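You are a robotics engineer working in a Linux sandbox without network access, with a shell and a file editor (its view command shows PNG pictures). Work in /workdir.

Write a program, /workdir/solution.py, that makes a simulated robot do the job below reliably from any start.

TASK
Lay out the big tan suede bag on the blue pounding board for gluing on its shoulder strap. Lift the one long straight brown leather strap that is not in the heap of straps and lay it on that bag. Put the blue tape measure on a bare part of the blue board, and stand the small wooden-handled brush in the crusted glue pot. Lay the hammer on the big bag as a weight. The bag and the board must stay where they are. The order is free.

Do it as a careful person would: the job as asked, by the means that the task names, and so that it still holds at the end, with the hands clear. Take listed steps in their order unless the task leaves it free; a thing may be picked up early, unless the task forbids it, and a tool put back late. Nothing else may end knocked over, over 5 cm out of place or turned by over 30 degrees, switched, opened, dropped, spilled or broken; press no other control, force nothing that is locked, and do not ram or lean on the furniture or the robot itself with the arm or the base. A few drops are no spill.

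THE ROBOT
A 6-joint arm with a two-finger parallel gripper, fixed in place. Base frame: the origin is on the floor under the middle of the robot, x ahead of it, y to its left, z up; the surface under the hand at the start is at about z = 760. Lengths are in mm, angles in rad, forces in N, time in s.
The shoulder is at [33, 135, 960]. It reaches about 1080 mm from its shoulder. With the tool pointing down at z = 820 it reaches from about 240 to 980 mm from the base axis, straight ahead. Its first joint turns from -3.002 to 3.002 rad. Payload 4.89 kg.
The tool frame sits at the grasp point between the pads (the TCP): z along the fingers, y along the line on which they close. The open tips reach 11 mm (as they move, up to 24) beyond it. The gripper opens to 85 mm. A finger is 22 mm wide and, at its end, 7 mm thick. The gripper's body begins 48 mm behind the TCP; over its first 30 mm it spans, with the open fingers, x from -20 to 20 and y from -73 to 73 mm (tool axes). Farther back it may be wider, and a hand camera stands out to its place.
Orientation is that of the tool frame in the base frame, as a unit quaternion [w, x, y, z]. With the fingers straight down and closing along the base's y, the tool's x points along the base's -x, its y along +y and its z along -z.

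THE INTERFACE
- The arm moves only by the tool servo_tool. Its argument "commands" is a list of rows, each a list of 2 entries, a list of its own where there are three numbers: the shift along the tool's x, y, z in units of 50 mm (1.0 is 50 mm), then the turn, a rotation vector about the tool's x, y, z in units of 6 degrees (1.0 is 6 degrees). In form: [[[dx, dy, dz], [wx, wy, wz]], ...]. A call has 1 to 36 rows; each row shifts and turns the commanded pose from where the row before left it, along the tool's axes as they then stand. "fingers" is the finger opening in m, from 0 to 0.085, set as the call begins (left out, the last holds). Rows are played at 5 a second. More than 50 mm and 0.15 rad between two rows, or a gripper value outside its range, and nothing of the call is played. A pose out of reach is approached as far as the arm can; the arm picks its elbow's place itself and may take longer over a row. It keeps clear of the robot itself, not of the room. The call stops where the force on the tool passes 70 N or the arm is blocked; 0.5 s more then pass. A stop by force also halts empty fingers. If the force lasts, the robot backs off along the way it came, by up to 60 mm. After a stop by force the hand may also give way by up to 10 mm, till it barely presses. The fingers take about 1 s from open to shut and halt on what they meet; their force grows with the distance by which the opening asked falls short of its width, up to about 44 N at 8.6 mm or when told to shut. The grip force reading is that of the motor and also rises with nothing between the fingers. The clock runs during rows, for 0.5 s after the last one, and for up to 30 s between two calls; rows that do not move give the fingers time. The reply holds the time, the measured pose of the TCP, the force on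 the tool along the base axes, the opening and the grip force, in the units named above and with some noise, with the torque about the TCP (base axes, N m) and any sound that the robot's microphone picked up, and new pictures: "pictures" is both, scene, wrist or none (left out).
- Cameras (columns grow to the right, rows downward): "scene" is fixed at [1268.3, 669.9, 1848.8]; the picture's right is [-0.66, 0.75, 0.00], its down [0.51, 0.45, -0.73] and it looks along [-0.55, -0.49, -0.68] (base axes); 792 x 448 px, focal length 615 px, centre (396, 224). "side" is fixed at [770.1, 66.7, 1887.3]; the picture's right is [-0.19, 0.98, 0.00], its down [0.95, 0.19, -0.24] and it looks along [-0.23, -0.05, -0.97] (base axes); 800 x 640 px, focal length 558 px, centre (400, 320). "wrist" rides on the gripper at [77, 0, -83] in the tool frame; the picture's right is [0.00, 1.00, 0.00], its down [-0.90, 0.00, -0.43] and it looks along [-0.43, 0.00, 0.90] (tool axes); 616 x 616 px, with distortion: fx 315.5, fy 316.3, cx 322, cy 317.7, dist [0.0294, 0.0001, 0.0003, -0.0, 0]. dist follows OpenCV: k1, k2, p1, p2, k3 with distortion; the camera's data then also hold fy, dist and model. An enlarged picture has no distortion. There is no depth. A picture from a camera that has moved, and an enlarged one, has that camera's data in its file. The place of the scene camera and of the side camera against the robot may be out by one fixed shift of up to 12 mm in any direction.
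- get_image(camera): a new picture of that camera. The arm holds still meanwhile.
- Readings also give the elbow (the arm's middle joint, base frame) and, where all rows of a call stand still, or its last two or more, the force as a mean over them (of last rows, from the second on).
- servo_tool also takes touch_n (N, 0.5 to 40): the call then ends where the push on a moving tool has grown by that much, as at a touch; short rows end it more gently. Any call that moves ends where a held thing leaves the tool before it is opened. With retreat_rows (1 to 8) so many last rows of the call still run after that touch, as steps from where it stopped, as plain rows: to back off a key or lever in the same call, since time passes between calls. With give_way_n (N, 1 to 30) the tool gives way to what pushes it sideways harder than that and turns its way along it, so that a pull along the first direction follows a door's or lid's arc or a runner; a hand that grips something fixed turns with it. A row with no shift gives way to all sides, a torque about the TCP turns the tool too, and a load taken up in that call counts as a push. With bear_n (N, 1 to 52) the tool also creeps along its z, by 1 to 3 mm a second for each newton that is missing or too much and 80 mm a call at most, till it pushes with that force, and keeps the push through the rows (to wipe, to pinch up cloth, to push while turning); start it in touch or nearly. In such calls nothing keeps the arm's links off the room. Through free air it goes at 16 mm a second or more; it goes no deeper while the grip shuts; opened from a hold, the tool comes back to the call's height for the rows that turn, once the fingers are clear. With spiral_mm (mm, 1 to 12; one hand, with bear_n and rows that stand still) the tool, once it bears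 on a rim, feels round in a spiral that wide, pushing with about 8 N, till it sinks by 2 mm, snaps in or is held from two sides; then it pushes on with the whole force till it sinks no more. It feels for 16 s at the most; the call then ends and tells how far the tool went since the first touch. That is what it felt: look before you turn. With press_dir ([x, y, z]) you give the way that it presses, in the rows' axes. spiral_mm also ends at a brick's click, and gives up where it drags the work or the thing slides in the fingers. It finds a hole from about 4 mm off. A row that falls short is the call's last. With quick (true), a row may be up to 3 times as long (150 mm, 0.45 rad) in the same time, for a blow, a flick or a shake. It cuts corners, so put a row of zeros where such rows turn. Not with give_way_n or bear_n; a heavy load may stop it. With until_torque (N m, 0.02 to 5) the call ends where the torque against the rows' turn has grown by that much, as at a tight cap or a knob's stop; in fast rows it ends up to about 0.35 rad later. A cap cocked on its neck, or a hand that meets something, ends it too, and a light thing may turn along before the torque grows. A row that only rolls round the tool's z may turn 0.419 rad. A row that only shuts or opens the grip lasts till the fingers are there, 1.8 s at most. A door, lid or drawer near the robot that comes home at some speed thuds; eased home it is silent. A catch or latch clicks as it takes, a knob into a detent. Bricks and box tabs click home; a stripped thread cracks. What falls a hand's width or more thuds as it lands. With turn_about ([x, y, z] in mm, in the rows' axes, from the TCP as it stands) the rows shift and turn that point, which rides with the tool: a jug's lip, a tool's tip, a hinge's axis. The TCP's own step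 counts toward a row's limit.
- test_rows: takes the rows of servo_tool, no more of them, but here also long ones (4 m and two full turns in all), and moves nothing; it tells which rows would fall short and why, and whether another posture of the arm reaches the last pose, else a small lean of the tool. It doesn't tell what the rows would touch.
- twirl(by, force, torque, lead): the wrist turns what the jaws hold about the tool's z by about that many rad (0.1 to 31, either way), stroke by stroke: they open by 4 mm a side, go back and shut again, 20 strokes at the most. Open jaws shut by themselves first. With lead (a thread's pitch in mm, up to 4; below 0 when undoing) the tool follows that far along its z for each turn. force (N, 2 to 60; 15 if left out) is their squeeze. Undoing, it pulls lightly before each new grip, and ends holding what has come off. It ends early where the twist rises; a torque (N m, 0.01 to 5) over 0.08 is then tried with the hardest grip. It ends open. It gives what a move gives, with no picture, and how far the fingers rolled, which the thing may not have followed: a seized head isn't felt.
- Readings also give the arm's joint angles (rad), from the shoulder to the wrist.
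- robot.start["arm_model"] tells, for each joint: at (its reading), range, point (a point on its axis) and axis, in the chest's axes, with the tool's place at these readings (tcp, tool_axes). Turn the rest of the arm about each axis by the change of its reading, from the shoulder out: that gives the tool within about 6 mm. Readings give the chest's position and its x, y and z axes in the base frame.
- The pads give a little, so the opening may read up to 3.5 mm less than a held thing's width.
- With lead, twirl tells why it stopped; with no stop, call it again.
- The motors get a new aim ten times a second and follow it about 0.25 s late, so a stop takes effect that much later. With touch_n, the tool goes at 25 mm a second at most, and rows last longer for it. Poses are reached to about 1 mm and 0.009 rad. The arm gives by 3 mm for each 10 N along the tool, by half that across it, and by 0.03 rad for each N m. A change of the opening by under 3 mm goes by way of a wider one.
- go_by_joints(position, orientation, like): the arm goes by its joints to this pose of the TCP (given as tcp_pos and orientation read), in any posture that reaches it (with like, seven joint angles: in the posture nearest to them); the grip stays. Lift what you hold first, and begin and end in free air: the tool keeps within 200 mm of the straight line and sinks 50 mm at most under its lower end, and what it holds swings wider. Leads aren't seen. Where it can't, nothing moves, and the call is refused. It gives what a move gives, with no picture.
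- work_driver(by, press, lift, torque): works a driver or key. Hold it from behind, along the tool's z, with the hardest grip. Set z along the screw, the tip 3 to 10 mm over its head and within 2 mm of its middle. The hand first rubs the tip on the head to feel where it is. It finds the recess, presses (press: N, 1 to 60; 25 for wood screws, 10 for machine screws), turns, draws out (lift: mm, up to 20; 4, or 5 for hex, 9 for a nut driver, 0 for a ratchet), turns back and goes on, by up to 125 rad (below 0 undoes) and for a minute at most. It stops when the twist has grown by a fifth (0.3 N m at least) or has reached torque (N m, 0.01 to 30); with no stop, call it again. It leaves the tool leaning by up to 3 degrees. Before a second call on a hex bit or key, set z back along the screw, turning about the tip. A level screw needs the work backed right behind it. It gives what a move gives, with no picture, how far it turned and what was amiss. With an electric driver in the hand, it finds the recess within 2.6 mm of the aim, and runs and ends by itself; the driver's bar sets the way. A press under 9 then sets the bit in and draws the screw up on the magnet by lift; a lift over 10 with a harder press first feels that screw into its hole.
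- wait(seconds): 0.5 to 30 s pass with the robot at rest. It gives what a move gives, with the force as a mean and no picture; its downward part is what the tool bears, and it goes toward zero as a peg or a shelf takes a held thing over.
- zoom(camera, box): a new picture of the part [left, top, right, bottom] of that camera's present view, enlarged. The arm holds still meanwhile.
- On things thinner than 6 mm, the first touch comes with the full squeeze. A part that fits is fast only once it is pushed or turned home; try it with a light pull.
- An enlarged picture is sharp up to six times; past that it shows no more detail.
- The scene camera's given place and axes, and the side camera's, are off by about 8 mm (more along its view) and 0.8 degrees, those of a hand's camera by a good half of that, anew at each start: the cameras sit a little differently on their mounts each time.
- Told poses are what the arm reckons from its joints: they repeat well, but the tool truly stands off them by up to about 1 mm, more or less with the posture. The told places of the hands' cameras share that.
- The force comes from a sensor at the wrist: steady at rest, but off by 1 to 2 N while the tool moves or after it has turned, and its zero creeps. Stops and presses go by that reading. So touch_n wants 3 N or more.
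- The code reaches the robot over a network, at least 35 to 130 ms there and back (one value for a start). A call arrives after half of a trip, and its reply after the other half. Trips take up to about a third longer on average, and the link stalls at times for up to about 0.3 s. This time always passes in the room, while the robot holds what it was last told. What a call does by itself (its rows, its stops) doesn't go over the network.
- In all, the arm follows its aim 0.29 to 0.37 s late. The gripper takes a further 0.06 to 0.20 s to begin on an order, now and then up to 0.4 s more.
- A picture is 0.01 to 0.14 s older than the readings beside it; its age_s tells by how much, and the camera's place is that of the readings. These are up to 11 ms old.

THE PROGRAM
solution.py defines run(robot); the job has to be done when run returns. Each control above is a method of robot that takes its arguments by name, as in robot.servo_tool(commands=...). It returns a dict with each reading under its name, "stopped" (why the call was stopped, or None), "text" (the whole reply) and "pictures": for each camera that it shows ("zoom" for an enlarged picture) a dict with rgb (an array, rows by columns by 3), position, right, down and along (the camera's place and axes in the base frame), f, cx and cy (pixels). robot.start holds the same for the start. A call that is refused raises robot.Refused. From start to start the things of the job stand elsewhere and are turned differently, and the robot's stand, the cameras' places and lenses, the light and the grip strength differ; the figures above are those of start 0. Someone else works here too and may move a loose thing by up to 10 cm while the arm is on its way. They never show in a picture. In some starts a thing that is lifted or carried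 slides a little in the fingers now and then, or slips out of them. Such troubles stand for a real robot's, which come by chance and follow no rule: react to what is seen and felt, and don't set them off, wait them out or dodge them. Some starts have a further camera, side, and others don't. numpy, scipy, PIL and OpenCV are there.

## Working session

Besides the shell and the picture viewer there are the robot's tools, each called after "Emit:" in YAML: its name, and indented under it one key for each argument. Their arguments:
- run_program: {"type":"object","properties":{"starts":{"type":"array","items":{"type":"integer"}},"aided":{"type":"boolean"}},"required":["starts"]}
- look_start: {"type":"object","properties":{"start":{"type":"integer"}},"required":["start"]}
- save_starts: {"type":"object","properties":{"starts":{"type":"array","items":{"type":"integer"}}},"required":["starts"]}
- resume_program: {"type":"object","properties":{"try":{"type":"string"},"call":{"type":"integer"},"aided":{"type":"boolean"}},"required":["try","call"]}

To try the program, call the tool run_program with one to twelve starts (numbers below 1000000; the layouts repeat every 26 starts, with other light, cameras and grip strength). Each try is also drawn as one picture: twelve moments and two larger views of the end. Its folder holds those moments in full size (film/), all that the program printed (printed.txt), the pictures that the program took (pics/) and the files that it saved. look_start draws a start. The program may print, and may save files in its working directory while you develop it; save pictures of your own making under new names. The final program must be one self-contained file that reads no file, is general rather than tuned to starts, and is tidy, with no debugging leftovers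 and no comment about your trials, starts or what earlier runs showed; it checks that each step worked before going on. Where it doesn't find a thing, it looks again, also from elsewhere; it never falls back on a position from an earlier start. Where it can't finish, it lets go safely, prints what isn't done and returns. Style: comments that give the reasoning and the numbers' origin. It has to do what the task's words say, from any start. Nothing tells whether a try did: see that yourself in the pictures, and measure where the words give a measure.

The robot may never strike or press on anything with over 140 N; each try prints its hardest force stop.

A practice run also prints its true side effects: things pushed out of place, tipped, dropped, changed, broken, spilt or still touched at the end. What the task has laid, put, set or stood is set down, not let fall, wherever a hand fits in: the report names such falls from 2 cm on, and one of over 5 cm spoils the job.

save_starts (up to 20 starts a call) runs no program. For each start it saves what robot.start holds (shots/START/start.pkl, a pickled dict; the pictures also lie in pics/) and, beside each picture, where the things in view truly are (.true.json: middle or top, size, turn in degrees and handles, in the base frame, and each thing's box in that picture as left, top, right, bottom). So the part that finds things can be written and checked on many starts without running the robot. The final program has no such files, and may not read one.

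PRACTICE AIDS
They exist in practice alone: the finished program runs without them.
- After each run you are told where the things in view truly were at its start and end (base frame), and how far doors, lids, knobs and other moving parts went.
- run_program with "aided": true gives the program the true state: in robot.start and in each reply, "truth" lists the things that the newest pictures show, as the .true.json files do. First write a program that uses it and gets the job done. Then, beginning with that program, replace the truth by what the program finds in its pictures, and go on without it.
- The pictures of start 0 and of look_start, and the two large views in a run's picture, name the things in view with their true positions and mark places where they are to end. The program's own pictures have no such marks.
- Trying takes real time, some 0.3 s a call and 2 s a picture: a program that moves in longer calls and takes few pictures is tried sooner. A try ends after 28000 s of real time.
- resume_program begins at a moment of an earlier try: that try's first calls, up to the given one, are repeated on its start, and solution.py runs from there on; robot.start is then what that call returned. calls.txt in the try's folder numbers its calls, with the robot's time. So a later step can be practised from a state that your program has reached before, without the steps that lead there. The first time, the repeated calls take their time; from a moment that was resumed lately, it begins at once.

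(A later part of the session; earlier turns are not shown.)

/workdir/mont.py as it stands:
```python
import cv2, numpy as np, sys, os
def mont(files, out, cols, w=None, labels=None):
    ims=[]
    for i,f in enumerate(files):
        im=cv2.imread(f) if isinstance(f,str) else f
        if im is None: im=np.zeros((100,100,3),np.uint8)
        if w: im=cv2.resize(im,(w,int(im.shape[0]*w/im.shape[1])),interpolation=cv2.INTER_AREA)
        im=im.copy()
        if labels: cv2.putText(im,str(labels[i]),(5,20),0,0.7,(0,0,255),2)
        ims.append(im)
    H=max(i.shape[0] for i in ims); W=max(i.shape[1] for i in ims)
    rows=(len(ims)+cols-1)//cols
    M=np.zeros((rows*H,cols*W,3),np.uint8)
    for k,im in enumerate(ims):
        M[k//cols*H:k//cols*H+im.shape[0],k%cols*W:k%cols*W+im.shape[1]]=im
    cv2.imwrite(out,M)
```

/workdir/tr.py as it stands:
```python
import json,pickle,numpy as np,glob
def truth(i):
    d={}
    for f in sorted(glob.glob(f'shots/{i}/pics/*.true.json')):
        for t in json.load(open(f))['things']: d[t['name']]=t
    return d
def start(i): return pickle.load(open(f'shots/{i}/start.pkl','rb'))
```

View /workdir/v/scene.png

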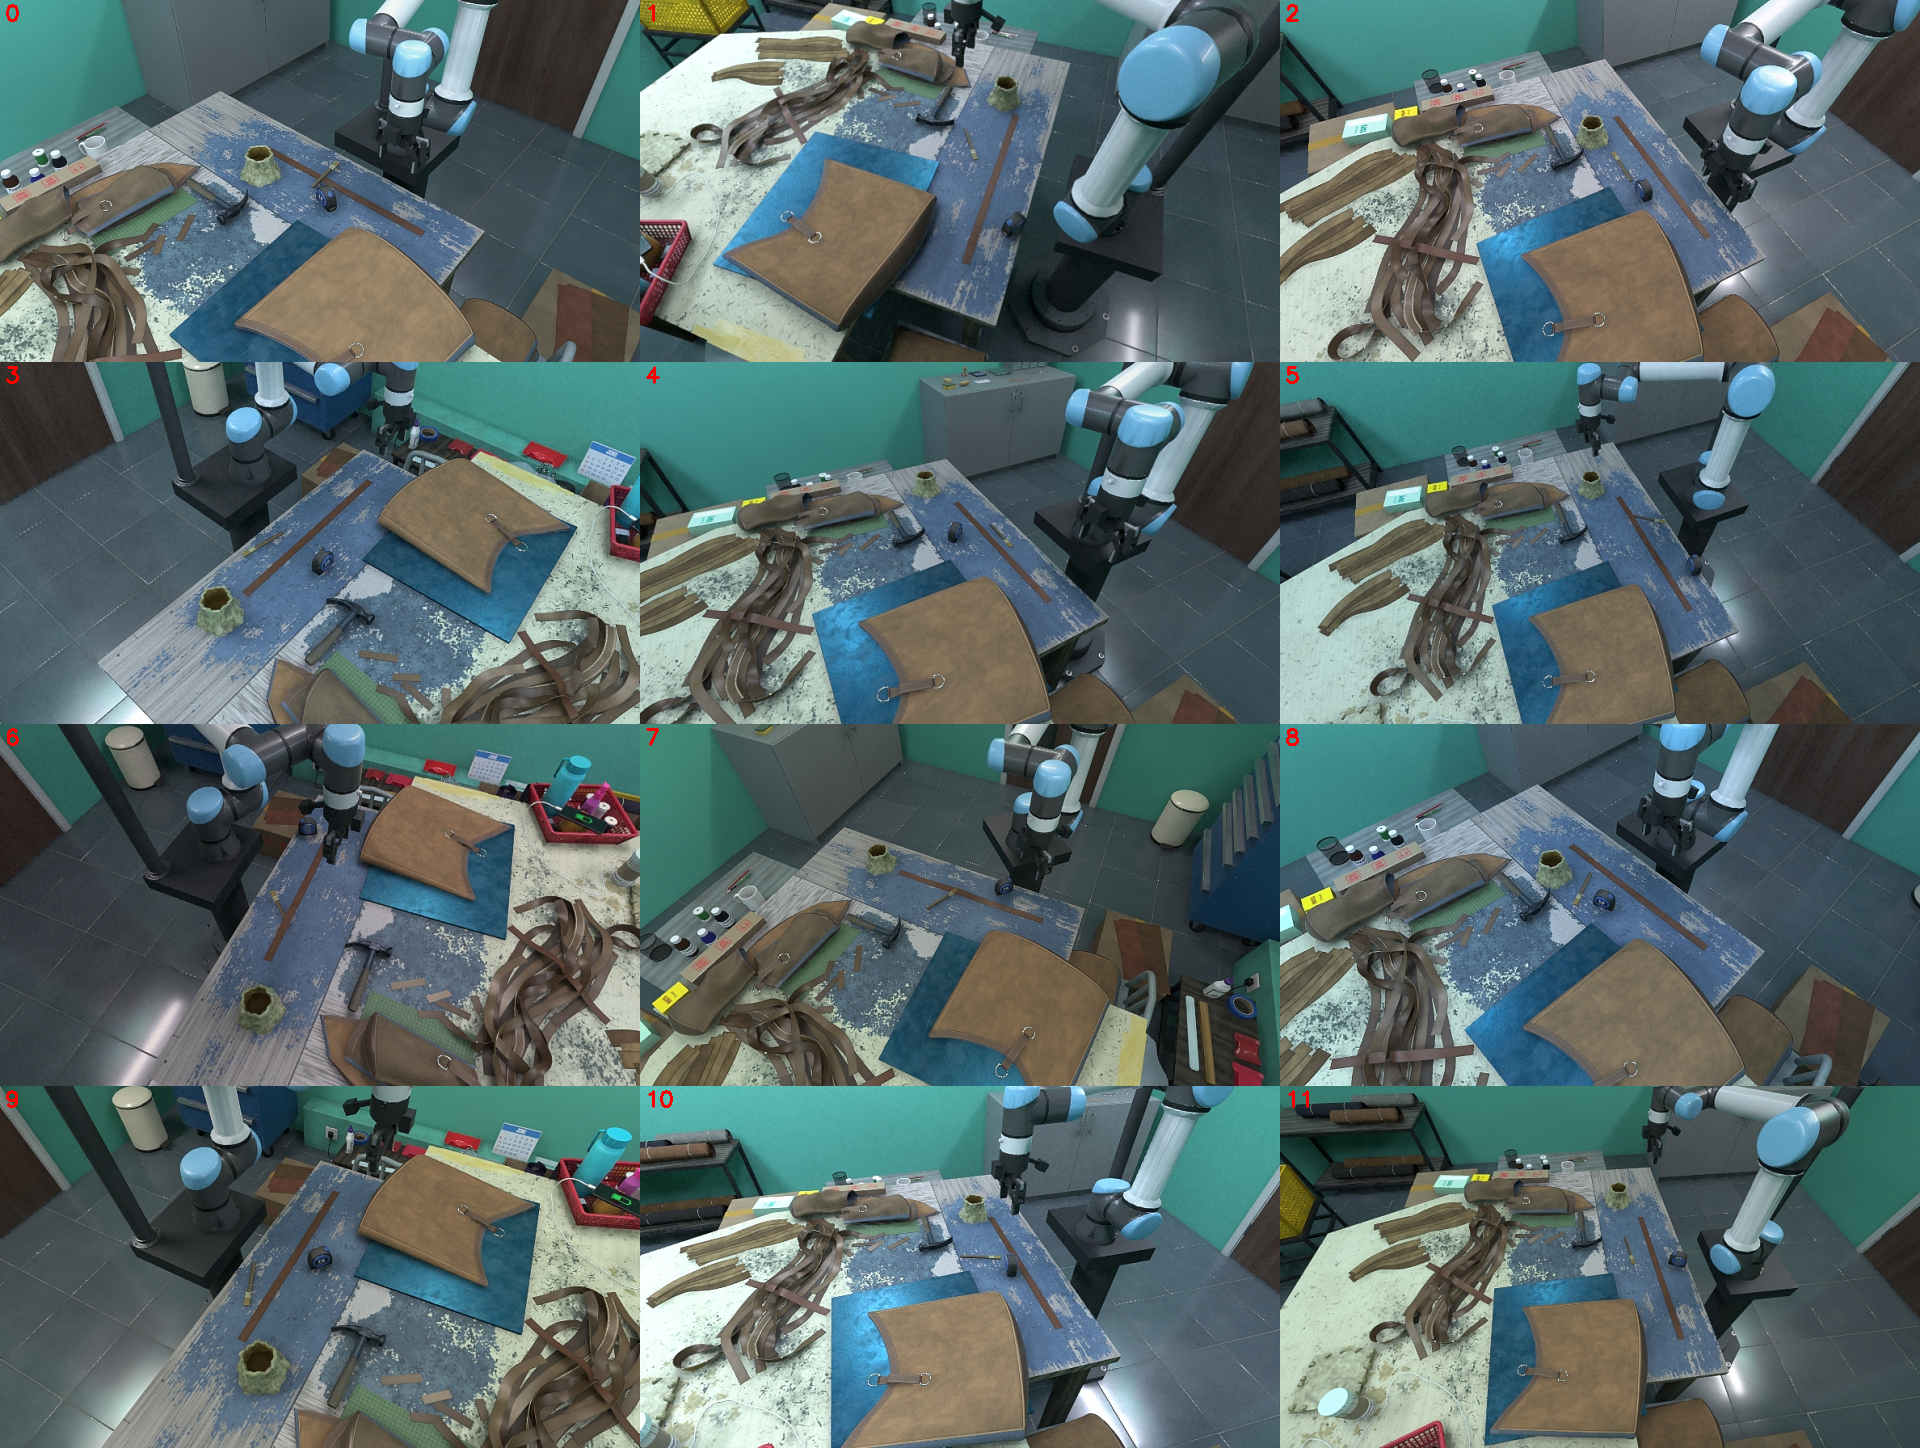

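```bash
cd /workdir; python3 -c "
from mont import *
r=list(range(12))
mont([f'shots/{i}/pics/000_wrist.png' for i in r],f'v/wrist.png',4,480,r)
from tr import *
for i in range(0,40,2):
    s=start(i); p=s['pictures']
    print(i,s['orientation'],s['joint angles'],[(c,p[c]['rgb'].shape[:2],p[c]['f'],p[c]['position'].tolist()) for c in p], p['wrist']['dist'].tolist(),p['wrist']['model'])
"
```

```text
0 [0.002, 0.001, 1.0, 0.0] [0.195, -0.159, 0.0, 1.881, 1.726, 1.573, 0.197] [('scene', (448, 792), 615.4, [1268.3, 669.9, 1848.8]), ('wrist', (616, 616), 315.5, [369.3, 212.3, 1160.5]), ('side', (640, 800), 557.5, [770.1, 66.7, 1887.3])] [0.0294, 0.0001, 0.0003, -0.0, 0.0] radial
2 [0.002, 0.0, 1.0, 0.0] [0.298, -0.04, 0.0, 1.73, 1.691, 1.571, 0.298] [('scene', (448, 792), 397.0, [913.9, 555.0, 1698.5]), ('wrist', (616, 616), 315.5, [395.6, 268.3, 1178.6]), ('side', (640, 800), 573.1, [770.8, -176.8, 1871.8])] [0.0294, 0.0001, 0.0003, -0.0, 0.0] radial
4 [0.001, 0.001, 1.0, 0.001] [0.344, -0.159, 0.0, 1.838, 1.679, 1.571, 0.344] [('scene', (448, 792), 391.9, [950.7, 595.0, 1573.5]), ('wrist', (616, 616), 315.5, [336.6, 267.4, 1177.7]), ('side', (640, 800), 506.8, [626.3, -23.9, 1977.8])] [0.0294, 0.0001, 0.0003, -0.0, 0.0] radial
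6 [0.001, 0.0, 1.0, 0.0] [-0.504, -0.019, 0.0, 1.639, 1.621, 1.571, -0.504] [('scene', (448, 792), 446.7, [726.2, -689.6, 1777.8]), ('wrist', (616, 616), 315.5, [470.6, -116.4, 1205.5]), ('side', (640, 800), 550.8, [831.3, 104.5, 2009.0])] [0.0294, 0.0001, 0.0003, -0.0, 0.0] radial
8 [0.0, 0.0, 1.0, 0.0] [0.117, -0.269, 0.0, 1.812, 1.543, 1.571, 0.117] [('scene', (448, 792), 433.4, [951.7, 531.9, 1732.1]), ('wrist', (616, 616), 315.5, [344.2, 176.3, 1220.9]), ('side', (640, 800), 808.0, [658.0, 146.9, 2257.3])] [0.0294, 0.0001, 0.0003, -0.0, 0.0] radial
10 [0.001, 0.0, 1.0, 0.0] [0.058, -0.061, 0.0, 1.737, 1.677, 1.571, 0.058] [('scene', (448, 792), 404.5, [834.0, 907.7, 1572.4]), ('wrist', (616, 616), 315.5, [438.4, 162.2, 1182.9]), ('side', (640, 800), 552.5, [653.9, -6.0, 1993.0])] [0.0294, 0.0001, 0.0003, -0.0, 0.0] radial
12 [0.0, 0.001, 1.0, 0.0] [0.059, -0.211, 0.0, 1.78, 1.569, 1.571, 0.061] [('scene', (448, 792), 615.4, [1170.7, -759.9, 1826.5]), ('wrist', (616, 616), 315.5, [375.5, 157.8, 1216.2]), ('side', (640, 800), 651.6, [564.1, -242.9, 1882.3])] [0.0294, 0.0001, 0.0003, -0.0, 0.0] radial
14 [0.001, 0.0, 1.0, 0.001] [0.81, 0.14, 0.0, 1.648, 1.789, 1.571, 0.808] [('scene', (448, 792), 615.4, [1527.5, 437.6, 1788.1]), ('wrist', (616, 616), 315.5, [259.4, 486.0, 1136.7]), ('side', (640, 800), 598.6, [223.7, 316.4, 1996.3])] [0.0294, 0.0001, 0.0003, -0.0, 0.0] radial
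16 [0.0, 0.0, 1.0, 0.0] [-0.403, 0.042, 0.0, 1.581, 1.623, 1.571, -0.403] [('scene', (448, 792), 525.0, [1153.9, 535.7, 1458.9]), ('wrist', (616, 616), 315.5, [503.8, -75.1, 1203.9]), ('side', (640, 800), 854.3, [735.9, 232.2, 2226.4])] [0.0294, 0.0001, 0.0003, -0.0, 0.0] radial
18 [0.0, 0.0, 1.0, 0.001] [-1.004, 0.009, 0.0, 1.627, 1.635, 1.571, -1.004] [('scene', (448, 792), 433.2, [1378.9, 21.3, 1505.2]), ('wrist', (616, 616), 315.5, [361.9, -346.8, 1198.9]), ('side', (640, 800), 596.7, [672.1, -270.4, 1885.1])] [0.0294, 0.0001, 0.0003, -0.0, 0.0] radial
20 [0.0, 0.0, 1.0, 0.0] [-0.021, -0.014, 0.0, 1.682, 1.667, 1.571, -0.021] [('scene', (448, 792), 505.4, [1061.7, -647.7, 1565.8]), ('wrist', (616, 616), 315.5, [469.6, 122.5, 1186.8]), ('side', (640, 800), 545.6, [747.2, -229.8, 1918.3])] [0.0294, 0.0001, 0.0003, -0.0, 0.0] radial
22 [0.002, 0.0, 1.0, 0.0] [0.265, -0.11, 0.0, 1.848, 1.742, 1.573, 0.265] [('scene', (448, 792), 502.9, [24.6, -485.2, 1627.1]), ('wrist', (616, 616), 315.5, [372.7, 245.7, 1157.6]), ('side', (640, 800), 532.9, [779.4, -345.6, 1878.3])] [0.0294, 0.0001, 0.0003, -0.0, 0.0] radial
24 [0.0, 0.0, 1.0, 0.0] [-0.983, -0.305, 0.0, 1.97, 1.665, 1.571, -0.983] [('scene', (448, 792), 592.7, [1307.1, -610.8, 1505.1]), ('wrist', (616, 616), 315.5, [294.2, -228.1, 1168.1]), ('side', (640, 800), 562.9, [622.4, -152.7, 2032.4])] [0.0294, 0.0001, 0.0003, -0.0, 0.0] radial
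26 [0.001, 0.001, 1.0, 0.0] [0.384, 0.152, 0.0, 1.403, 1.557, 1.571, 0.384] [('scene', (448, 792), 440.1, [1008.4, -546.5, 1554.8]), ('wrist', (616, 616), 315.5, [450.3, 331.6, 1225.9]), ('side', (640, 800), 554.3, [615.2, 140.9, 1904.7])] [0.0294, 0.0001, 0.0003, -0.0, 0.0] radial
28 [0.0, 0.001, 1.0, -0.001] [-0.745, 0.077, 0.0, 1.496, 1.574, 1.573, -0.744] [('scene', (448, 792), 442.7, [1061.5, 395.2, 1716.7]), ('wrist', (616, 616), 315.5, [459.6, -258.7, 1222.8]), ('side', (640, 800), 773.2, [577.0, 413.6, 2206.2])] [0.0294, 0.0001, 0.0003, -0.0, 0.0] radial
30 [0.001, 0.0, 1.0, 0.0] [-0.429, -0.019, 0.0, 1.67, 1.653, 1.571, -0.429] [('scene', (448, 792), 409.1, [1267.2, 107.1, 1704.5]), ('wrist', (616, 616), 315.5, [478.7, -79.8, 1193.5]), ('side', (640, 800), 520.2, [813.9, -167.7, 1965.8])] [0.0294, 0.0001, 0.0003, -0.0, 0.0] radial
32 [0.0, 0.0, 1.0, 0.0] [-0.911, 0.11, 0.0, 1.408, 1.518, 1.571, -0.913] [('scene', (448, 792), 526.8, [939.8, -583.1, 1802.2]), ('wrist', (616, 616), 315.5, [418.0, -344.5, 1242.5]), ('side', (640, 800), 657.8, [785.7, 11.4, 2022.9])] [0.0294, 0.0001, 0.0003, -0.0, 0.0] radial
34 [0.0, 0.0, 1.0, 0.0] [0.12, -0.014, 0.0, 1.587, 1.573, 1.571, 0.12] [('scene', (448, 792), 400.4, [339.0, 899.2, 1484.3]), ('wrist', (616, 616), 315.5, [448.6, 191.1, 1223.7]), ('side', (640, 800), 597.7, [739.2, 140.2, 1894.0])] [0.0294, 0.0001, 0.0003, -0.0, 0.0] radial
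36 [0.0, 0.001, 1.0, 0.0] [-0.452, -0.056, 0.0, 1.627, 1.571, 1.571, -0.452] [('scene', (448, 792), 483.8, [1383.4, -211.6, 1576.1]), ('wrist', (616, 616), 315.5, [462.1, -84.5, 1224.4]), ('side', (640, 800), 637.0, [867.6, 143.9, 1966.2])] [0.0294, 0.0001, 0.0003, -0.0, 0.0] radial
38 [0.0, 0.0, 1.0, 0.0] [0.134, -0.052, 0.0, 1.676, 1.621, 1.571, 0.133] [('scene', (448, 792), 615.4, [141.3, -1017.4, 1661.5]), ('wrist', (616, 616), 315.5, [431.4, 195.4, 1204.4]), ('side', (640, 800), 546.0, [598.0, -106.0, 1906.1])] [0.0294, 0.0001, 0.0003, -0.0, 0.0] radial
```

View /workdir/v/wrist.png

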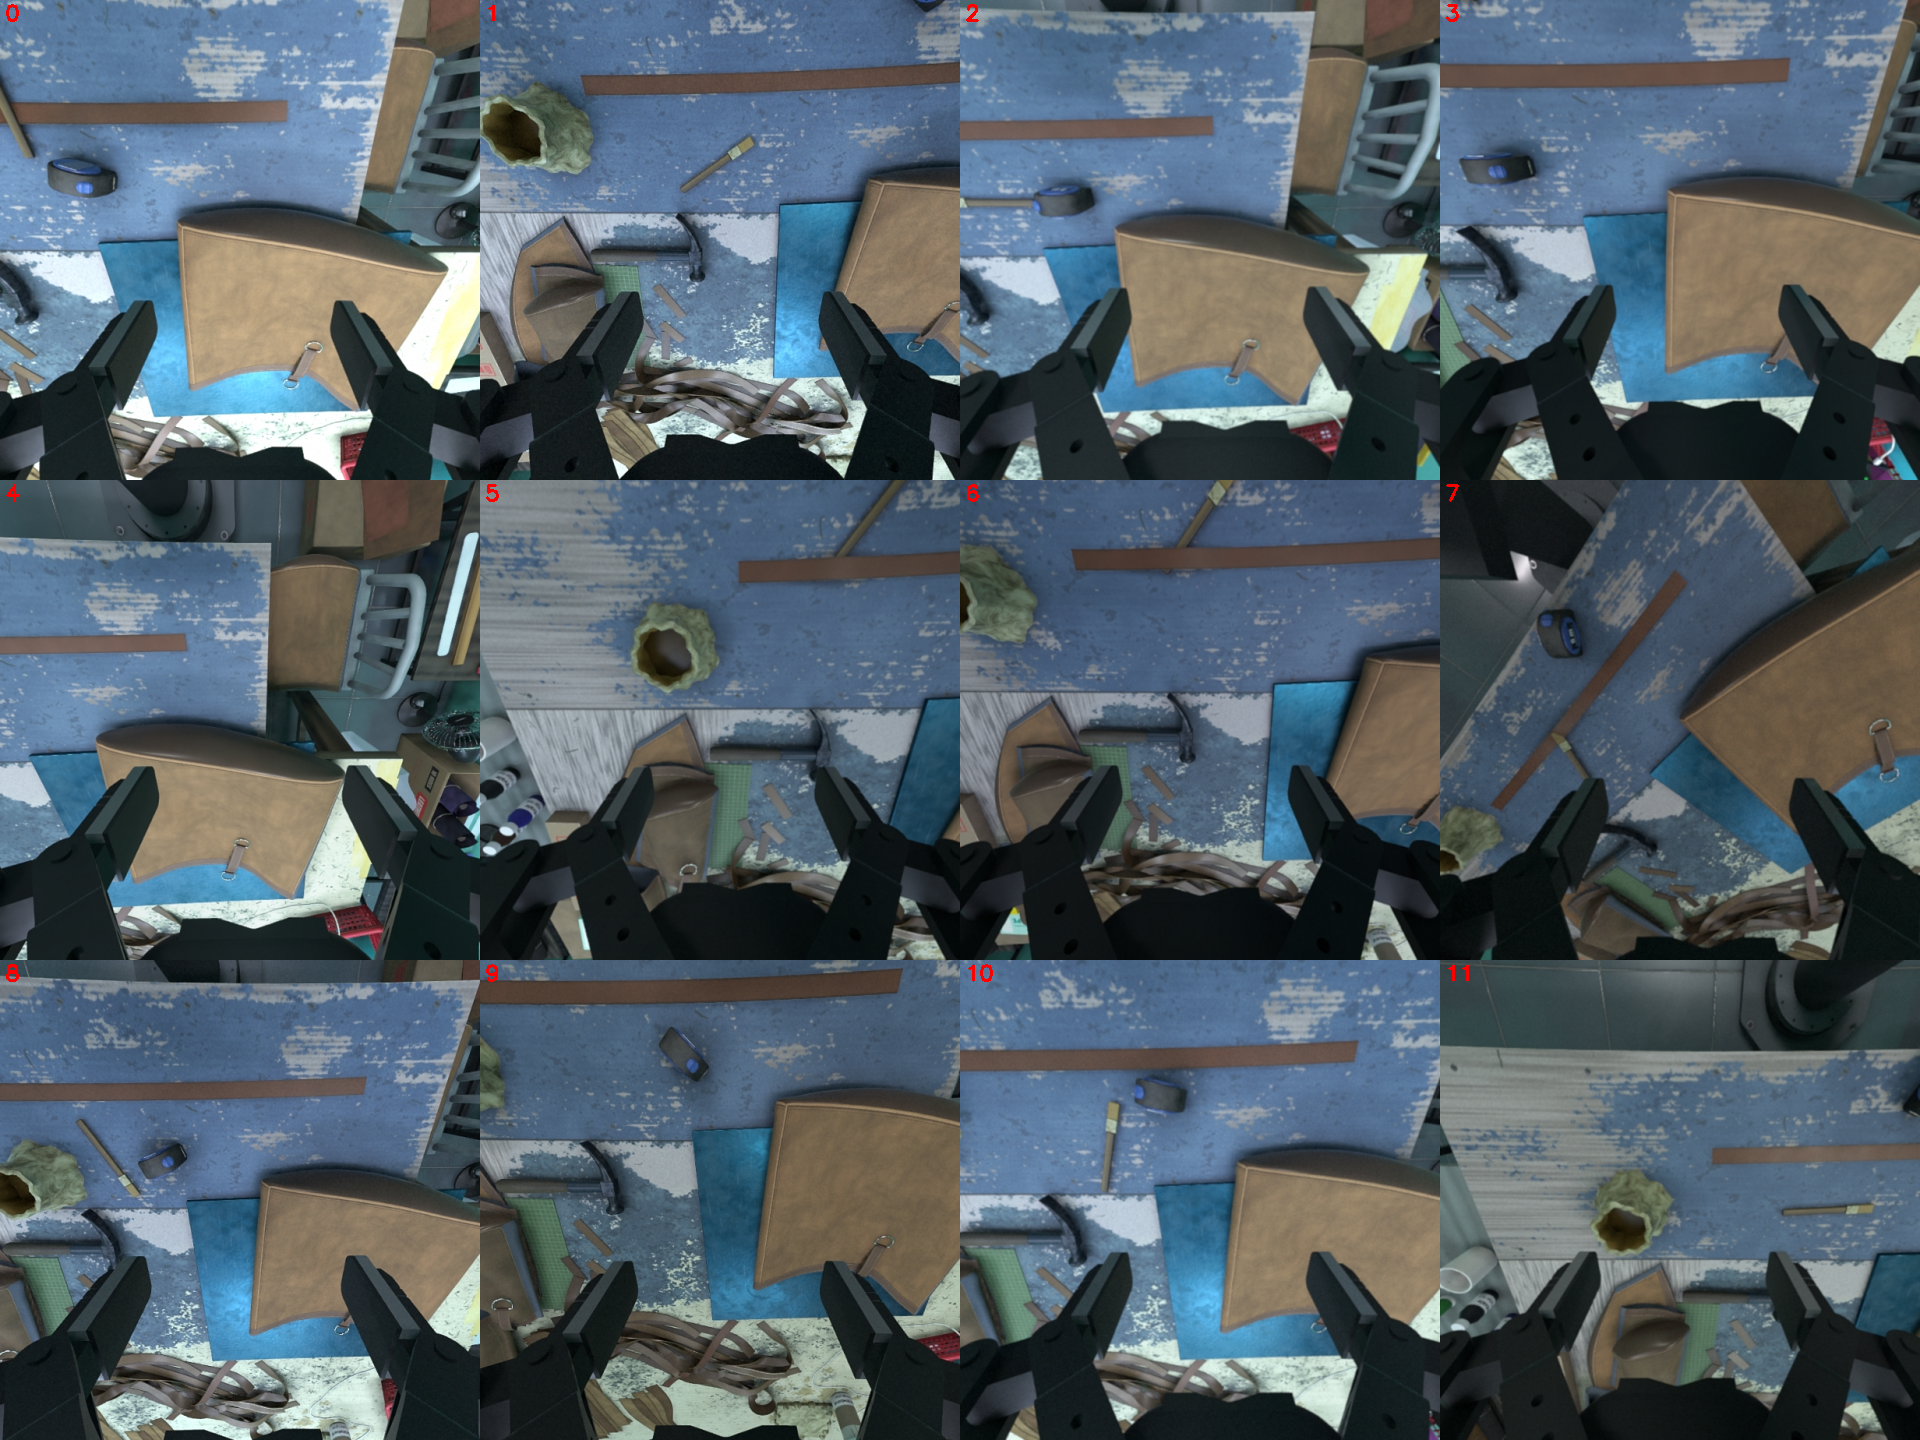

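```bash
cd /workdir; mkdir -p dev; cat > dev/base.py <<'E'
import math, pickle, os, time
import numpy as np, cv2
from scipy.spatial.transform import Rotation as Rot

def unit(v):
    v=np.asarray(v,float); return v/np.linalg.norm(v)
def down(yaw, pitch=0.0):
    """tool pointing down; yaw = heading of tool -x (where the camera looks); pitch>0 turns tips toward the heading"""
    R0=np.diag([-1.,1,-1])
    return Rot.from_euler('z',yaw).as_matrix()@Rot.from_euler('y',-pitch).as_matrix()@R0
class Arm:
    def __init__(s,robot):
        s.robot=robot; s.take(robot.start); s.n=0
    def take(s,r):
        s.r=r; s.p=np.array(r['tcp_pos'],float); w,x,y,z=r['orientation']; s.R=Rot.from_quat([x,y,z,w]).as_matrix()
        if r.get('truth'):
            if not hasattr(s,'T'): s.T={}
            t=r['truth']
            t=t['things'] if isinstance(t,dict) else t
            for k in t: s.T[k['name']]=k
        return r
    def rows(s,way,step,turn):
        p,R=s.p,s.R; out=[]
        for q,Q in way:
            q=np.array(q,float); Q=R if Q is None else Q
            w=Rot.from_matrix(R.T@Q).as_rotvec()
            n=max(1,math.ceil(max(np.linalg.norm(q-p)/step,np.linalg.norm(w)/turn)))
            d=(q-p)/n; dR=Rot.from_rotvec(w/n).as_matrix()
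            for i in range(n):
                out.append([(R.T@d/50).tolist(),(w/n/math.radians(6)).tolist()]); R=R@dR
            p=q
        return out
    def path(s,way,step=45,turn=0.14,pictures=None,hold=0,**kw):
        rows=s.rows(way,step,turn)+[[[0,0,0],[0,0,0]]]*hold
        for i in range(0,len(rows),36):
            k=dict(kw)
            if pictures and i+36>=len(rows): k['pictures']=pictures
            r=s.take(s.robot.servo_tool(commands=rows[i:i+36],**k))
            if r['stopped']: break
        print('move',np.round(s.p,1),'want',np.round(way[-1][0],1),'F',r['ft_force'],'Tq',r['torque'],'w',r['gripper_width'],r['grip_force'],'t',r['clock'],r['stopped'])
        return r
    def move(s,p,R=None,**kw): return s.path([(p,R)],**kw)
    def grip(s,w,n=1,**kw):
        r=s.take(s.robot.servo_tool(commands=[[[0,0,0],[0,0,0]]]*n,fingers=w/1000,**kw))
        print('grip',np.round(s.p,1),'F',r['ft_force'],'w',r['gripper_width'],r['grip_force'],'t',r['clock'],r['stopped'])
        return r
    def pic(s,cam='wrist'):
        r=s.robot.get_image(camera=cam)
        if r.get('truth'):
            t=r['truth']; t=t['things'] if isinstance(t,dict) else t
            for k in t: s.T[k['name']]=k
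        return r['pictures'][cam]
    def zoom(s,cam,pt,half):
        c=s.robot.start['pictures'][cam]
        v=np.array(pt)-c['position']; z=v@c['along']; u=c['cx']+c['f']*(v@c['right'])/z; w=c['cy']+c['f']*(v@c['down'])/z; h=half*c['f']/z
        H,W=c['rgb'].shape[:2]
        return s.robot.zoom(camera=cam,box=[int(max(0,u-h)),int(max(0,w-h)),int(min(W,u+h)),int(min(H,w+h))])
E
cat > dev/e1.py <<'E'
def run(robot):
    a=Arm(robot)
    print(robot.start['truth'])
    T=a.T
    LOOK=-math.radians(25.5)
    a.move([560,0,1250],down(0,LOOK),pictures='wrist')
    print(a.r['text']); print(a.r.keys())
    for n,h in (('tape measure',130),('glue brush',140),('crusted glue pot',150),("cobbler's hammer",170)):
        c=np.array(T[n]['centre'])
        a.move(c+[70,0,h+60],down(0,LOOK),pictures='wrist')
    c=np.array(T['crusted glue pot']['centre'])
    a.move(c+[-60,0,170],down(0,0),pictures='wrist')
    a.move([780,250,1150],down(0,LOOK),pictures='wrist')
    r=robot.zoom(camera='wrist',box=[200,200,400,400]); print({k:(v if k!='rgb' else v.shape) for k,v in r['pictures']['zoom'].items()})
    print(r.keys(), r['text'])
    r=robot.test_rows(commands=[[[-20,0,0],[0,0,0]]]); print(r)
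    print(os.getcwd(), os.listdir('.'))
E
cat dev/base.py dev/e1.py > solution.py
```

```text
(no output)
```

Emit:
run_program:
  starts: [0]
  aided: true

```text
start 0: the program ran to its end; ended at 16 s after 9 calls; force stops 0; side effects: none; picture: runs/003_start0/film.png
truly, at the start (base frame, mm): long shoulder strap middle [350.0, -51.0, 761.0], its own corners [[329.0, 269.0, 761.0], [345.0, -371.0, 761.0], [371.0, -370.0, 761.0], [355.0, 269.0, 761.0]], 100% lying open; suede shoulder bag middle [704.0, 312.0, 788.0]; tape measure middle [432.0, -27.0, 793.0], turned 73.0 degrees; pounding board top [775.0, 235.0, 770.0], turned -87.0 degrees; glue brush middle [331.0, -115.0, 766.0], turned -173.0 degrees; crusted glue pot middle [460.0, -289.0, 801.0], turned -104.0 degrees; cobbler's hammer middle [635.0, -308.0, 774.0], turned -90.0 degrees
truly, at the end (base frame, mm): long shoulder strap middle [350.0, -51.0, 761.0], its own corners [[329.0, 269.0, 761.0], [345.0, -371.0, 761.0], [371.0, -370.0, 761.0], [355.0, 269.0, 761.0]], 100% lying open; suede shoulder bag middle [704.0, 312.0, 788.0]; tape measure middle [432.0, -27.0, 793.0], turned 73.0 degrees; pounding board top [775.0, 235.0, 770.0], turned -87.0 degrees; glue brush middle [331.0, -115.0, 766.0], turned -173.0 degrees; crusted glue pot middle [460.0, -289.0, 801.0], turned -104.0 degrees; cobbler's hammer middle [635.0, -308.0, 774.0], turned -90.0 degrees; blue pounding board middle [775.0, 235.0, 765.0], turned -87.0 degrees; front D-ring middle [769.0, 353.0, 786.0], turned 74.0 degrees; back D-ring middle [905.0, 314.0, 772.0], turned -106.0 degrees
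0, -0.03, -0.01] w 85.3 0.0 t 15.3 None
{'position': array([ 701.6,  189.7, 1234. ]), 'right': array([0.0052, 1.    , 0.0023]), 'down': array([ 0.9989, -0.0053,  0.0461]), 'along': array([ 0.0462,  0.002 , -0.999 ]), 'f': 975.2, 'cx': 375.3, 'cy': 362.1, 'age_s': 0.045, 'rgb': (616, 616, 3)}
dict_keys(['stopped', 'text', '3.09 times; it has an f, cx and cy of its own', 'truth', 'pictures']) 3.09 times; it has an f, cx and cy of its own
{'stopped': None, 'text': 'would fall short: row 1 (row 1: joint 3 at its end (1 is at the shoulder); short by 997.0 mm and 0.0 rad; no clear posture reaches the last pose from here)', 'would fall short': 'row 1 (row 1: joint 3 at its end (1 is at the shoulder); short by 997.0 mm and 0.0 rad; no clear posture reaches the last pose from here)', 'truth': [{'name': 'long shoulder strap', 'centre': [350.0, -51.0, 761.0], 'corners': [[371.0, -370.0, 761.0], [355.0, 269.0, 761.0], [329.0, 269.0, 761.0], [345.0, -371.0, 761.0]], 'top_z': 765.0, 'own_corners': [[329.0, 269.0, 761.0], [345.0, -371.0, 761.0], [371.0, -370.0, 761.0], [355.0, 269.0, 761.0]], 'lies_open': 1.0}, {'name': 'suede shoulder bag', 'centre': [704.0, 312.0, 788.0], 'corners': [[988.0, 489.0, 777.0], [574.0, 552.0, 788.0], [495.0, 103.0, 785.0], [909.0, 79.0, 778.0]], 'top_z': 852.0}, {'name': 'tape measure', 'centre': [432.0, -27.0, 793.0], 'size': [72.0, 32.0, 67.0], 'yaw': 73.0, 'tilt': 1, 'foot_top_z': [760.0, 827.0]}, {'name': 'pounding board', 'top': [775.0, 235.0, 770.0], 'size': [520.0, 464.0], 'yaw': -87.0}, {'name': 'glue brush', 'centre': [331.0, -115.0, 766.0], 'size': [156.0, 17.0, 7.0], 'yaw': -173.0, 'tilt': 6, 'foot_top_z': [761.0, 771.0]}, {'name': 'crusted glue pot', 'centre': [460.0, -289.0, 801.0], 'size': [132.0, 132.0, 83.0], 'yaw': -104.0, 'tilt': 0, 'foot_top_z':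 [760.0, 843.0]}, {'name': "cobbler's hammer", 'centre': [635.0, -308.0, 774.0], 'size': [229.0, 142.0, 35.0], 'yaw': -90.0, 'tilt': 2, 'foot_top_z': [753.0, 795.0]}, {'name': 'blue pounding board', 'centre': [775.0, 235.0, 765.0], 'size': [540.0, 484.0, 10.0], 'yaw': -87.0, 'tilt': 0, 'foot_top_z': [760.0, 770.0]}, {'name': 'front D-ring', 'centre': [769.0, 353.0, 786.0], 'size': [38.0, 31.0, 5.0], 'yaw': 74.0, 'tilt': 10, 'foot_top_z': [780.0, 791.0]}, {'name': 'back D-ring', 'centre': [905.0, 314.0, 772.0], 'size': [38.0, 31.0, 5.0], 'yaw': -106.0, 'tilt': 1, 'foot_top_z': [769.0, 774.0]}], 'pictures': {}}
/workdir/runs/003_start0 ['.link', 'solution.py', 'printed.txt', 'pics']
```

```bash
cd /workdir; ls runs/003_start0 runs/003_start0/pics; cat runs/003_start0/calls.txt; head -c 3500 runs/003_start0/printed.txt | tail -c 2200; python3 -c "
from mont import *
import glob
f=sorted(glob.glob('runs/003_start0/pics/*.png'))
print(f)
mont([x for x in f if '000' not in x.split('/')[-1]],'v/a.png',3)
"
```

```text
runs/003_start0:
calls.txt
film
film.png
pics
printed.txt
solution.py

runs/003_start0/pics:
000_scene.json
000_scene.png
000_side.json
000_side.png
000_wrist.json
000_wrist.png
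001_wrist.json
001_wrist.png
002_wrist.json
002_wrist.png
003_wrist.json
003_wrist.png
005_wrist.json
005_wrist.png
006_wrist.json
006_wrist.png
007_wrist.json
007_wrist.png
009_wrist.json
009_wrist.png
010_zoom.json
010_zoom.png
1 2.2 s servo_tool
2 4.4 s servo_tool
3 5.8 s servo_tool
4 7.5 s servo_tool
5 9.1 s servo_tool
6 11.3 s servo_tool
7 15.3 s servo_tool
8 15.4 s zoom
9 15.5 s test_rows
t 2.2 None
clock: 2.2
tcp_pos: [560.5, -0.2, 1249.7]
orientation: [-0.218, 0.001, 0.976, -0.001]
ft_force: [0.0, 0.5, -1.5]
torque: [-0.15, 0.09, 0.03]
gripper_width: 85.3
grip_force: 0.0
joint angles: [-0.223, 0.321, 0.0, 0.864, 0.756, 1.667, -0.201]
elbow: [193.0, -22.9, 1363.0]
joints allow a turn about the tool's z of: [3.142, -2.793]
chest position: [0.2, -0.1, 960.1]
chest axes: [[1.0, -0.0001, -0.0001], [0.0001, 1.0, 0.0001], [0.0001, -0.0001, 1.0]]
dict_keys(['stopped', 'text', 'clock', 'tcp_pos', 'orientation', 'ft_force', 'torque', 'gripper_width', 'grip_force', 'joint angles', 'elbow', "joints allow a turn about the tool's z of", 'chest position', 'chest axes', 'truth', 'pictures'])
move [500.1 -26.  983.3] want [502. -27. 983.] F [-0.3, 0.3, -1.5] Tq [-0.07, 0.05, 0.03] w 85.3 0.0 t 4.4 None
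move [ 400.8 -115.5  966.5] want [ 401. -115.  966.] F [0.6, -0.4, -1.6] Tq [0.01, 0.18, 0.0] w 85.3 0.0 t 5.8 None
move [ 531.  -288.8 1011.3] want [ 530. -289. 1011.] F [-0.7, 0.5, -2.3] Tq [-0.13, 0.06, 0.06] w 85.3 0.0 t 7.5 None
move [ 704.9 -307.5 1004.8] want [ 705. -308. 1004.] F [-0.6, -0.2, -1.9] Tq [-0.02, 0.06, -0.01] w 85.3 0.1 t 9.1 None
move [ 399.6 -287.8  971.1] want [ 400. -289.  971.] F [0.2, -0.2, -0.2] Tq [0.02, 0.02, 0.02] w 85.3 0.0 t 11.3 None
move [ 740.8  191.  1128.4] want [ 780  250 1150] F [-0.7, -0.2, -1.0] Tq [0.0, -0.03, -0.01] w 85.3 0.0 t 15.3 None
{'position': array([ 701.6,  189.7, 1234. ]), 'right': array([0.0052, 1.    , 0.0023]), 'down': array([ 0.9989, -0.0053,  0.0461]), 'along': array([ 0.0462,  0.002 , -0.999 ]), 'f': 975.2, 'cx': 375.3, 'cy': 362.1, 'age_s': 0.045, 'rgb': (616, 616, 3)}
dict_keys(['stopped', 'text', '3.09 times; it has an f, cx and cy of its own', 'truth', 'pictures']) 3.09 times; it has an f, cx and cy of its own
{'stopped': None, 'text': 'would fall short: row 1 (row 1: joint 3 at its end (1 is at the shoulder); short by 997.0 mm and 0.0 rad; no clear posture reaches the last pose from here)', 'would fall short': 'row 1 (row 1: joint 3 at its end (1 is at the shoulder); short by 997.0 mm and 0.0 rad; no clear posture reaches the last pose from here)', 'truth': [{'name': 'long shoulder strap', 'centre'['runs/003_start0/pics/000_scene.png', 'runs/003_start0/pics/000_side.png', 'runs/003_start0/pics/000_wrist.png', 'runs/003_start0/pics/001_wrist.png', 'runs/003_start0/pics/002_wrist.png', 'runs/003_start0/pics/003_wrist.png', 'runs/003_start0/pics/005_wrist.png', 'runs/003_start0/pics/006_wrist.png', 'runs/003_start0/pics/007_wrist.png', 'runs/003_start0/pics/009_wrist.png', 'runs/003_start0/pics/010_zoom.png']
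```

View /workdir/v/a.png

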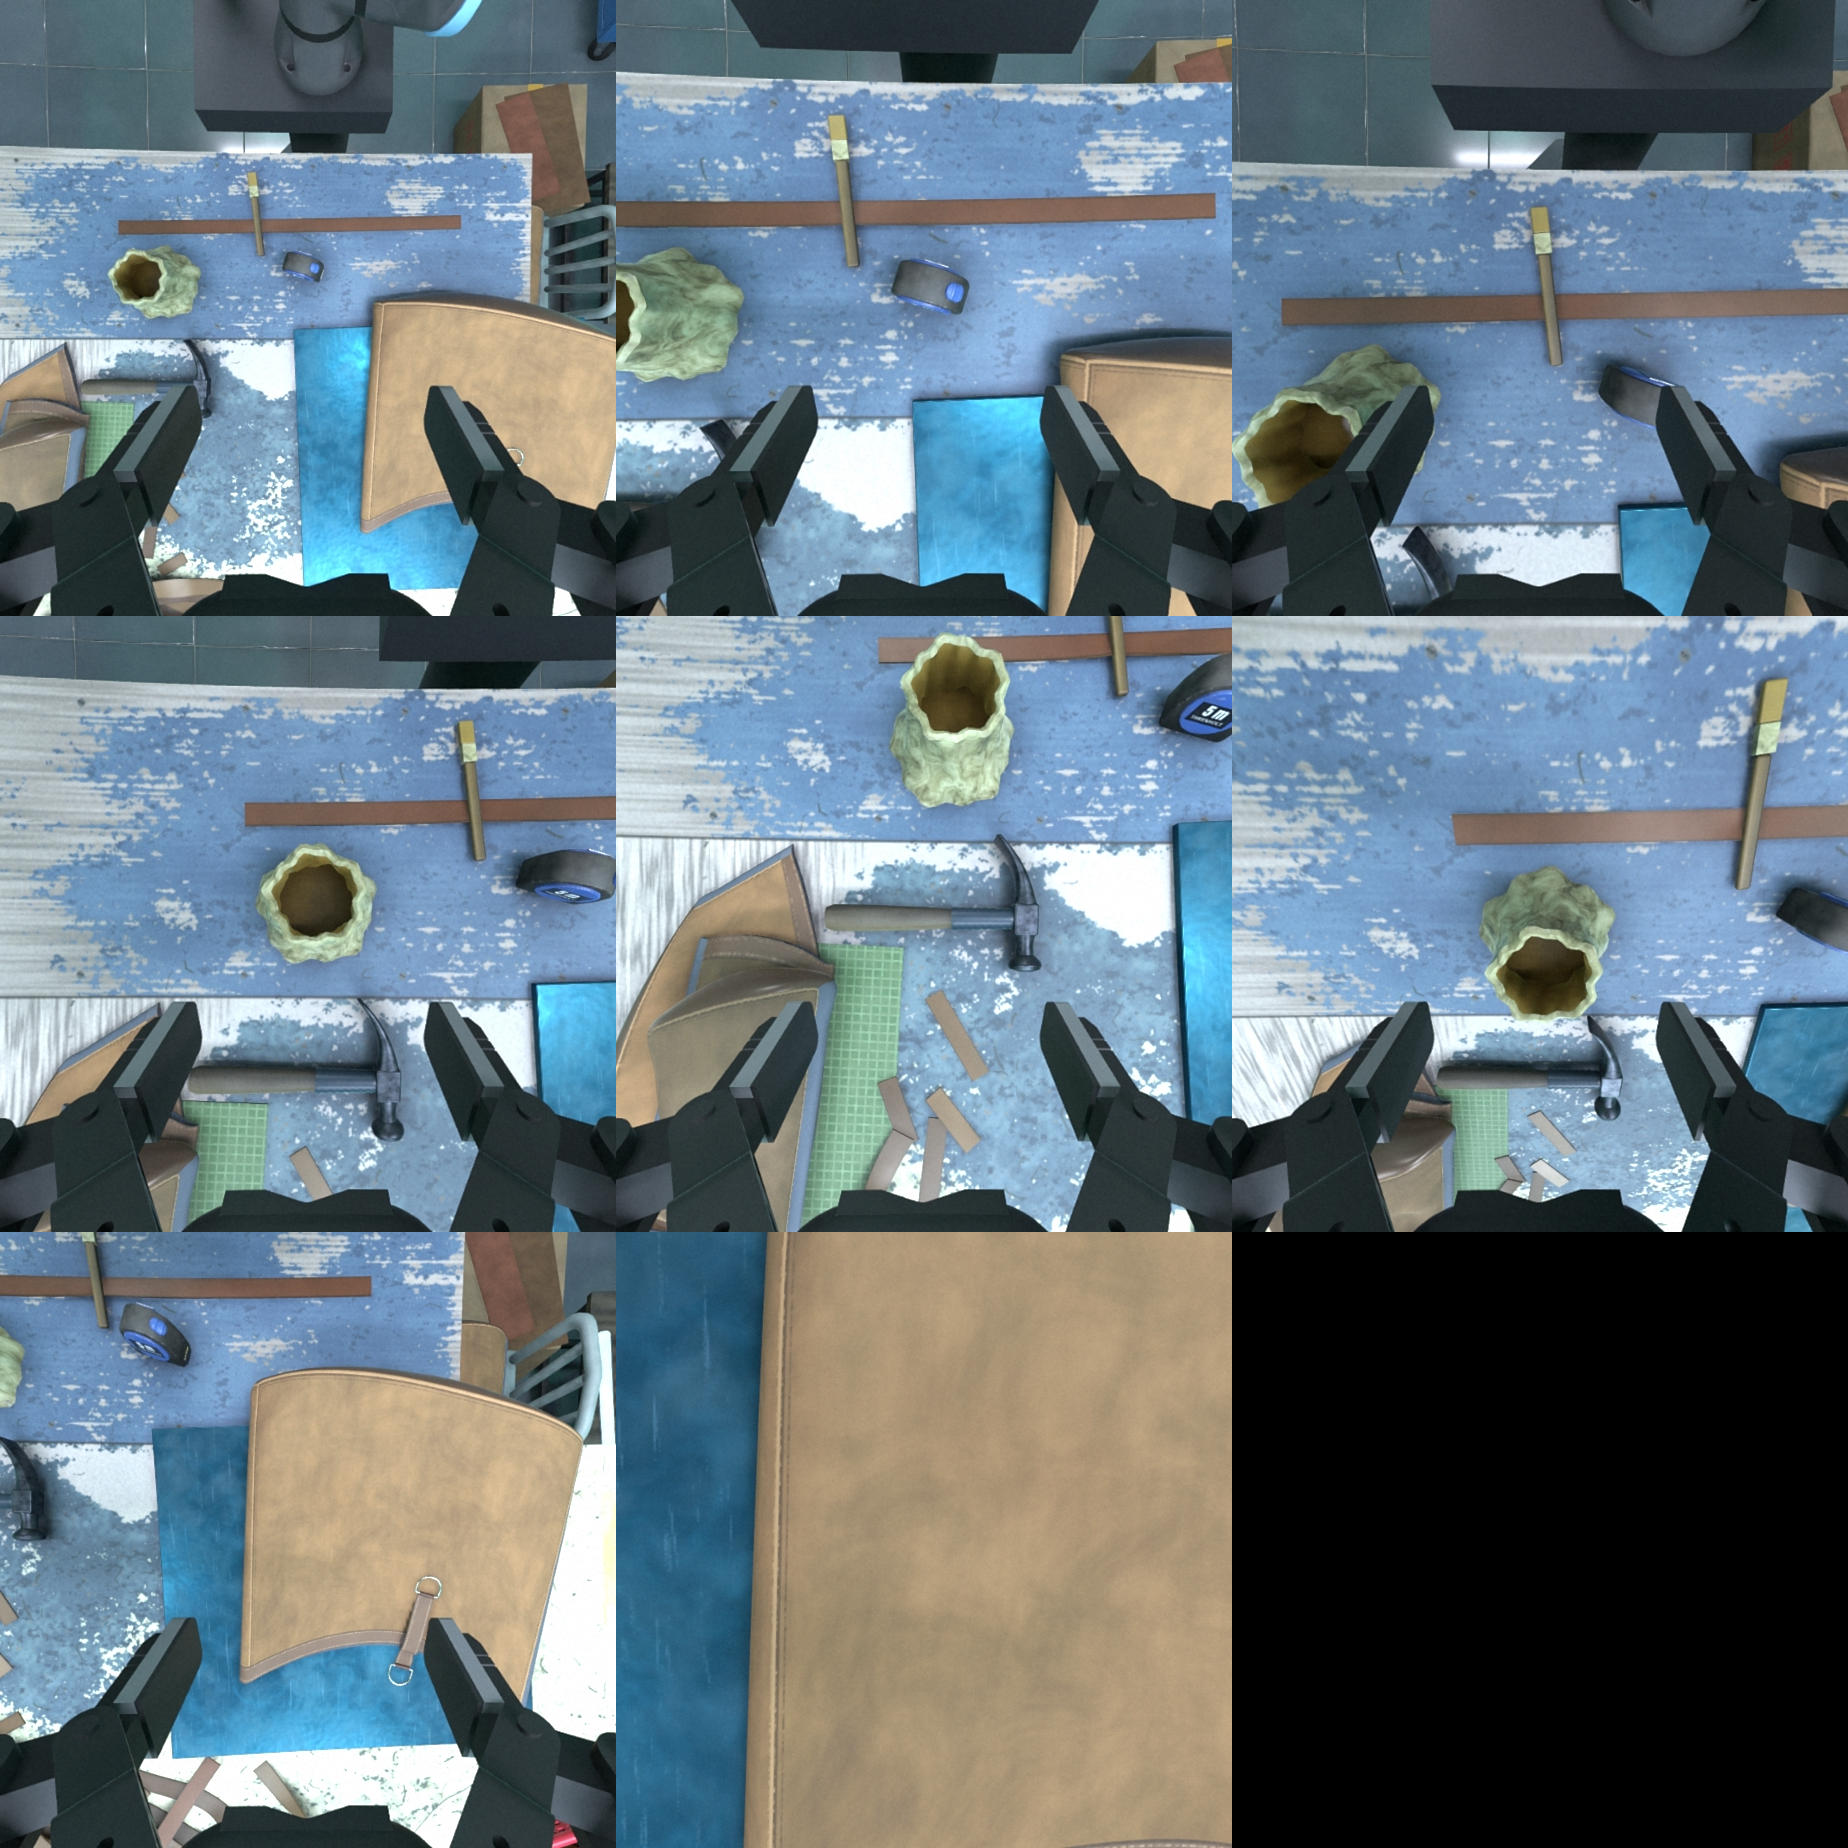

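```bash
cd /workdir; cat > dev/e2.py <<'E'
def run(robot):
    a=Arm(robot)
    T=a.T
    c=np.array(T['long shoulder strap']['own_corners']); A=(c[0]+c[3])/2; B=(c[1]+c[2])/2
    m=(A+B)/2; d=unit(B-A); yaw=math.atan2(d[1],d[0])
    R=down(yaw+math.pi)
    a.move([m[0],m[1],900],R,fingers=0.045,pictures='wrist')
    a.move([m[0],m[1],800],R)
    a.move([m[0],m[1],770],R,touch_n=4,step=3,pictures='wrist'); print(a.r['text'])
    z=a.p[2]
    a.move([m[0],m[1],z+2],R)
    a.grip(0,pictures='wrist'); print(a.r['text'])
    for h in (50,150,250,350):
        a.move([m[0],m[1],z+h],R,hold=3,pictures='both'); print(a.T['long shoulder strap'])
        a.zoom('scene',[m[0],m[1],900],400)
E
cat dev/base.py dev/e2.py > solution.py
```

```text
(no output)
```

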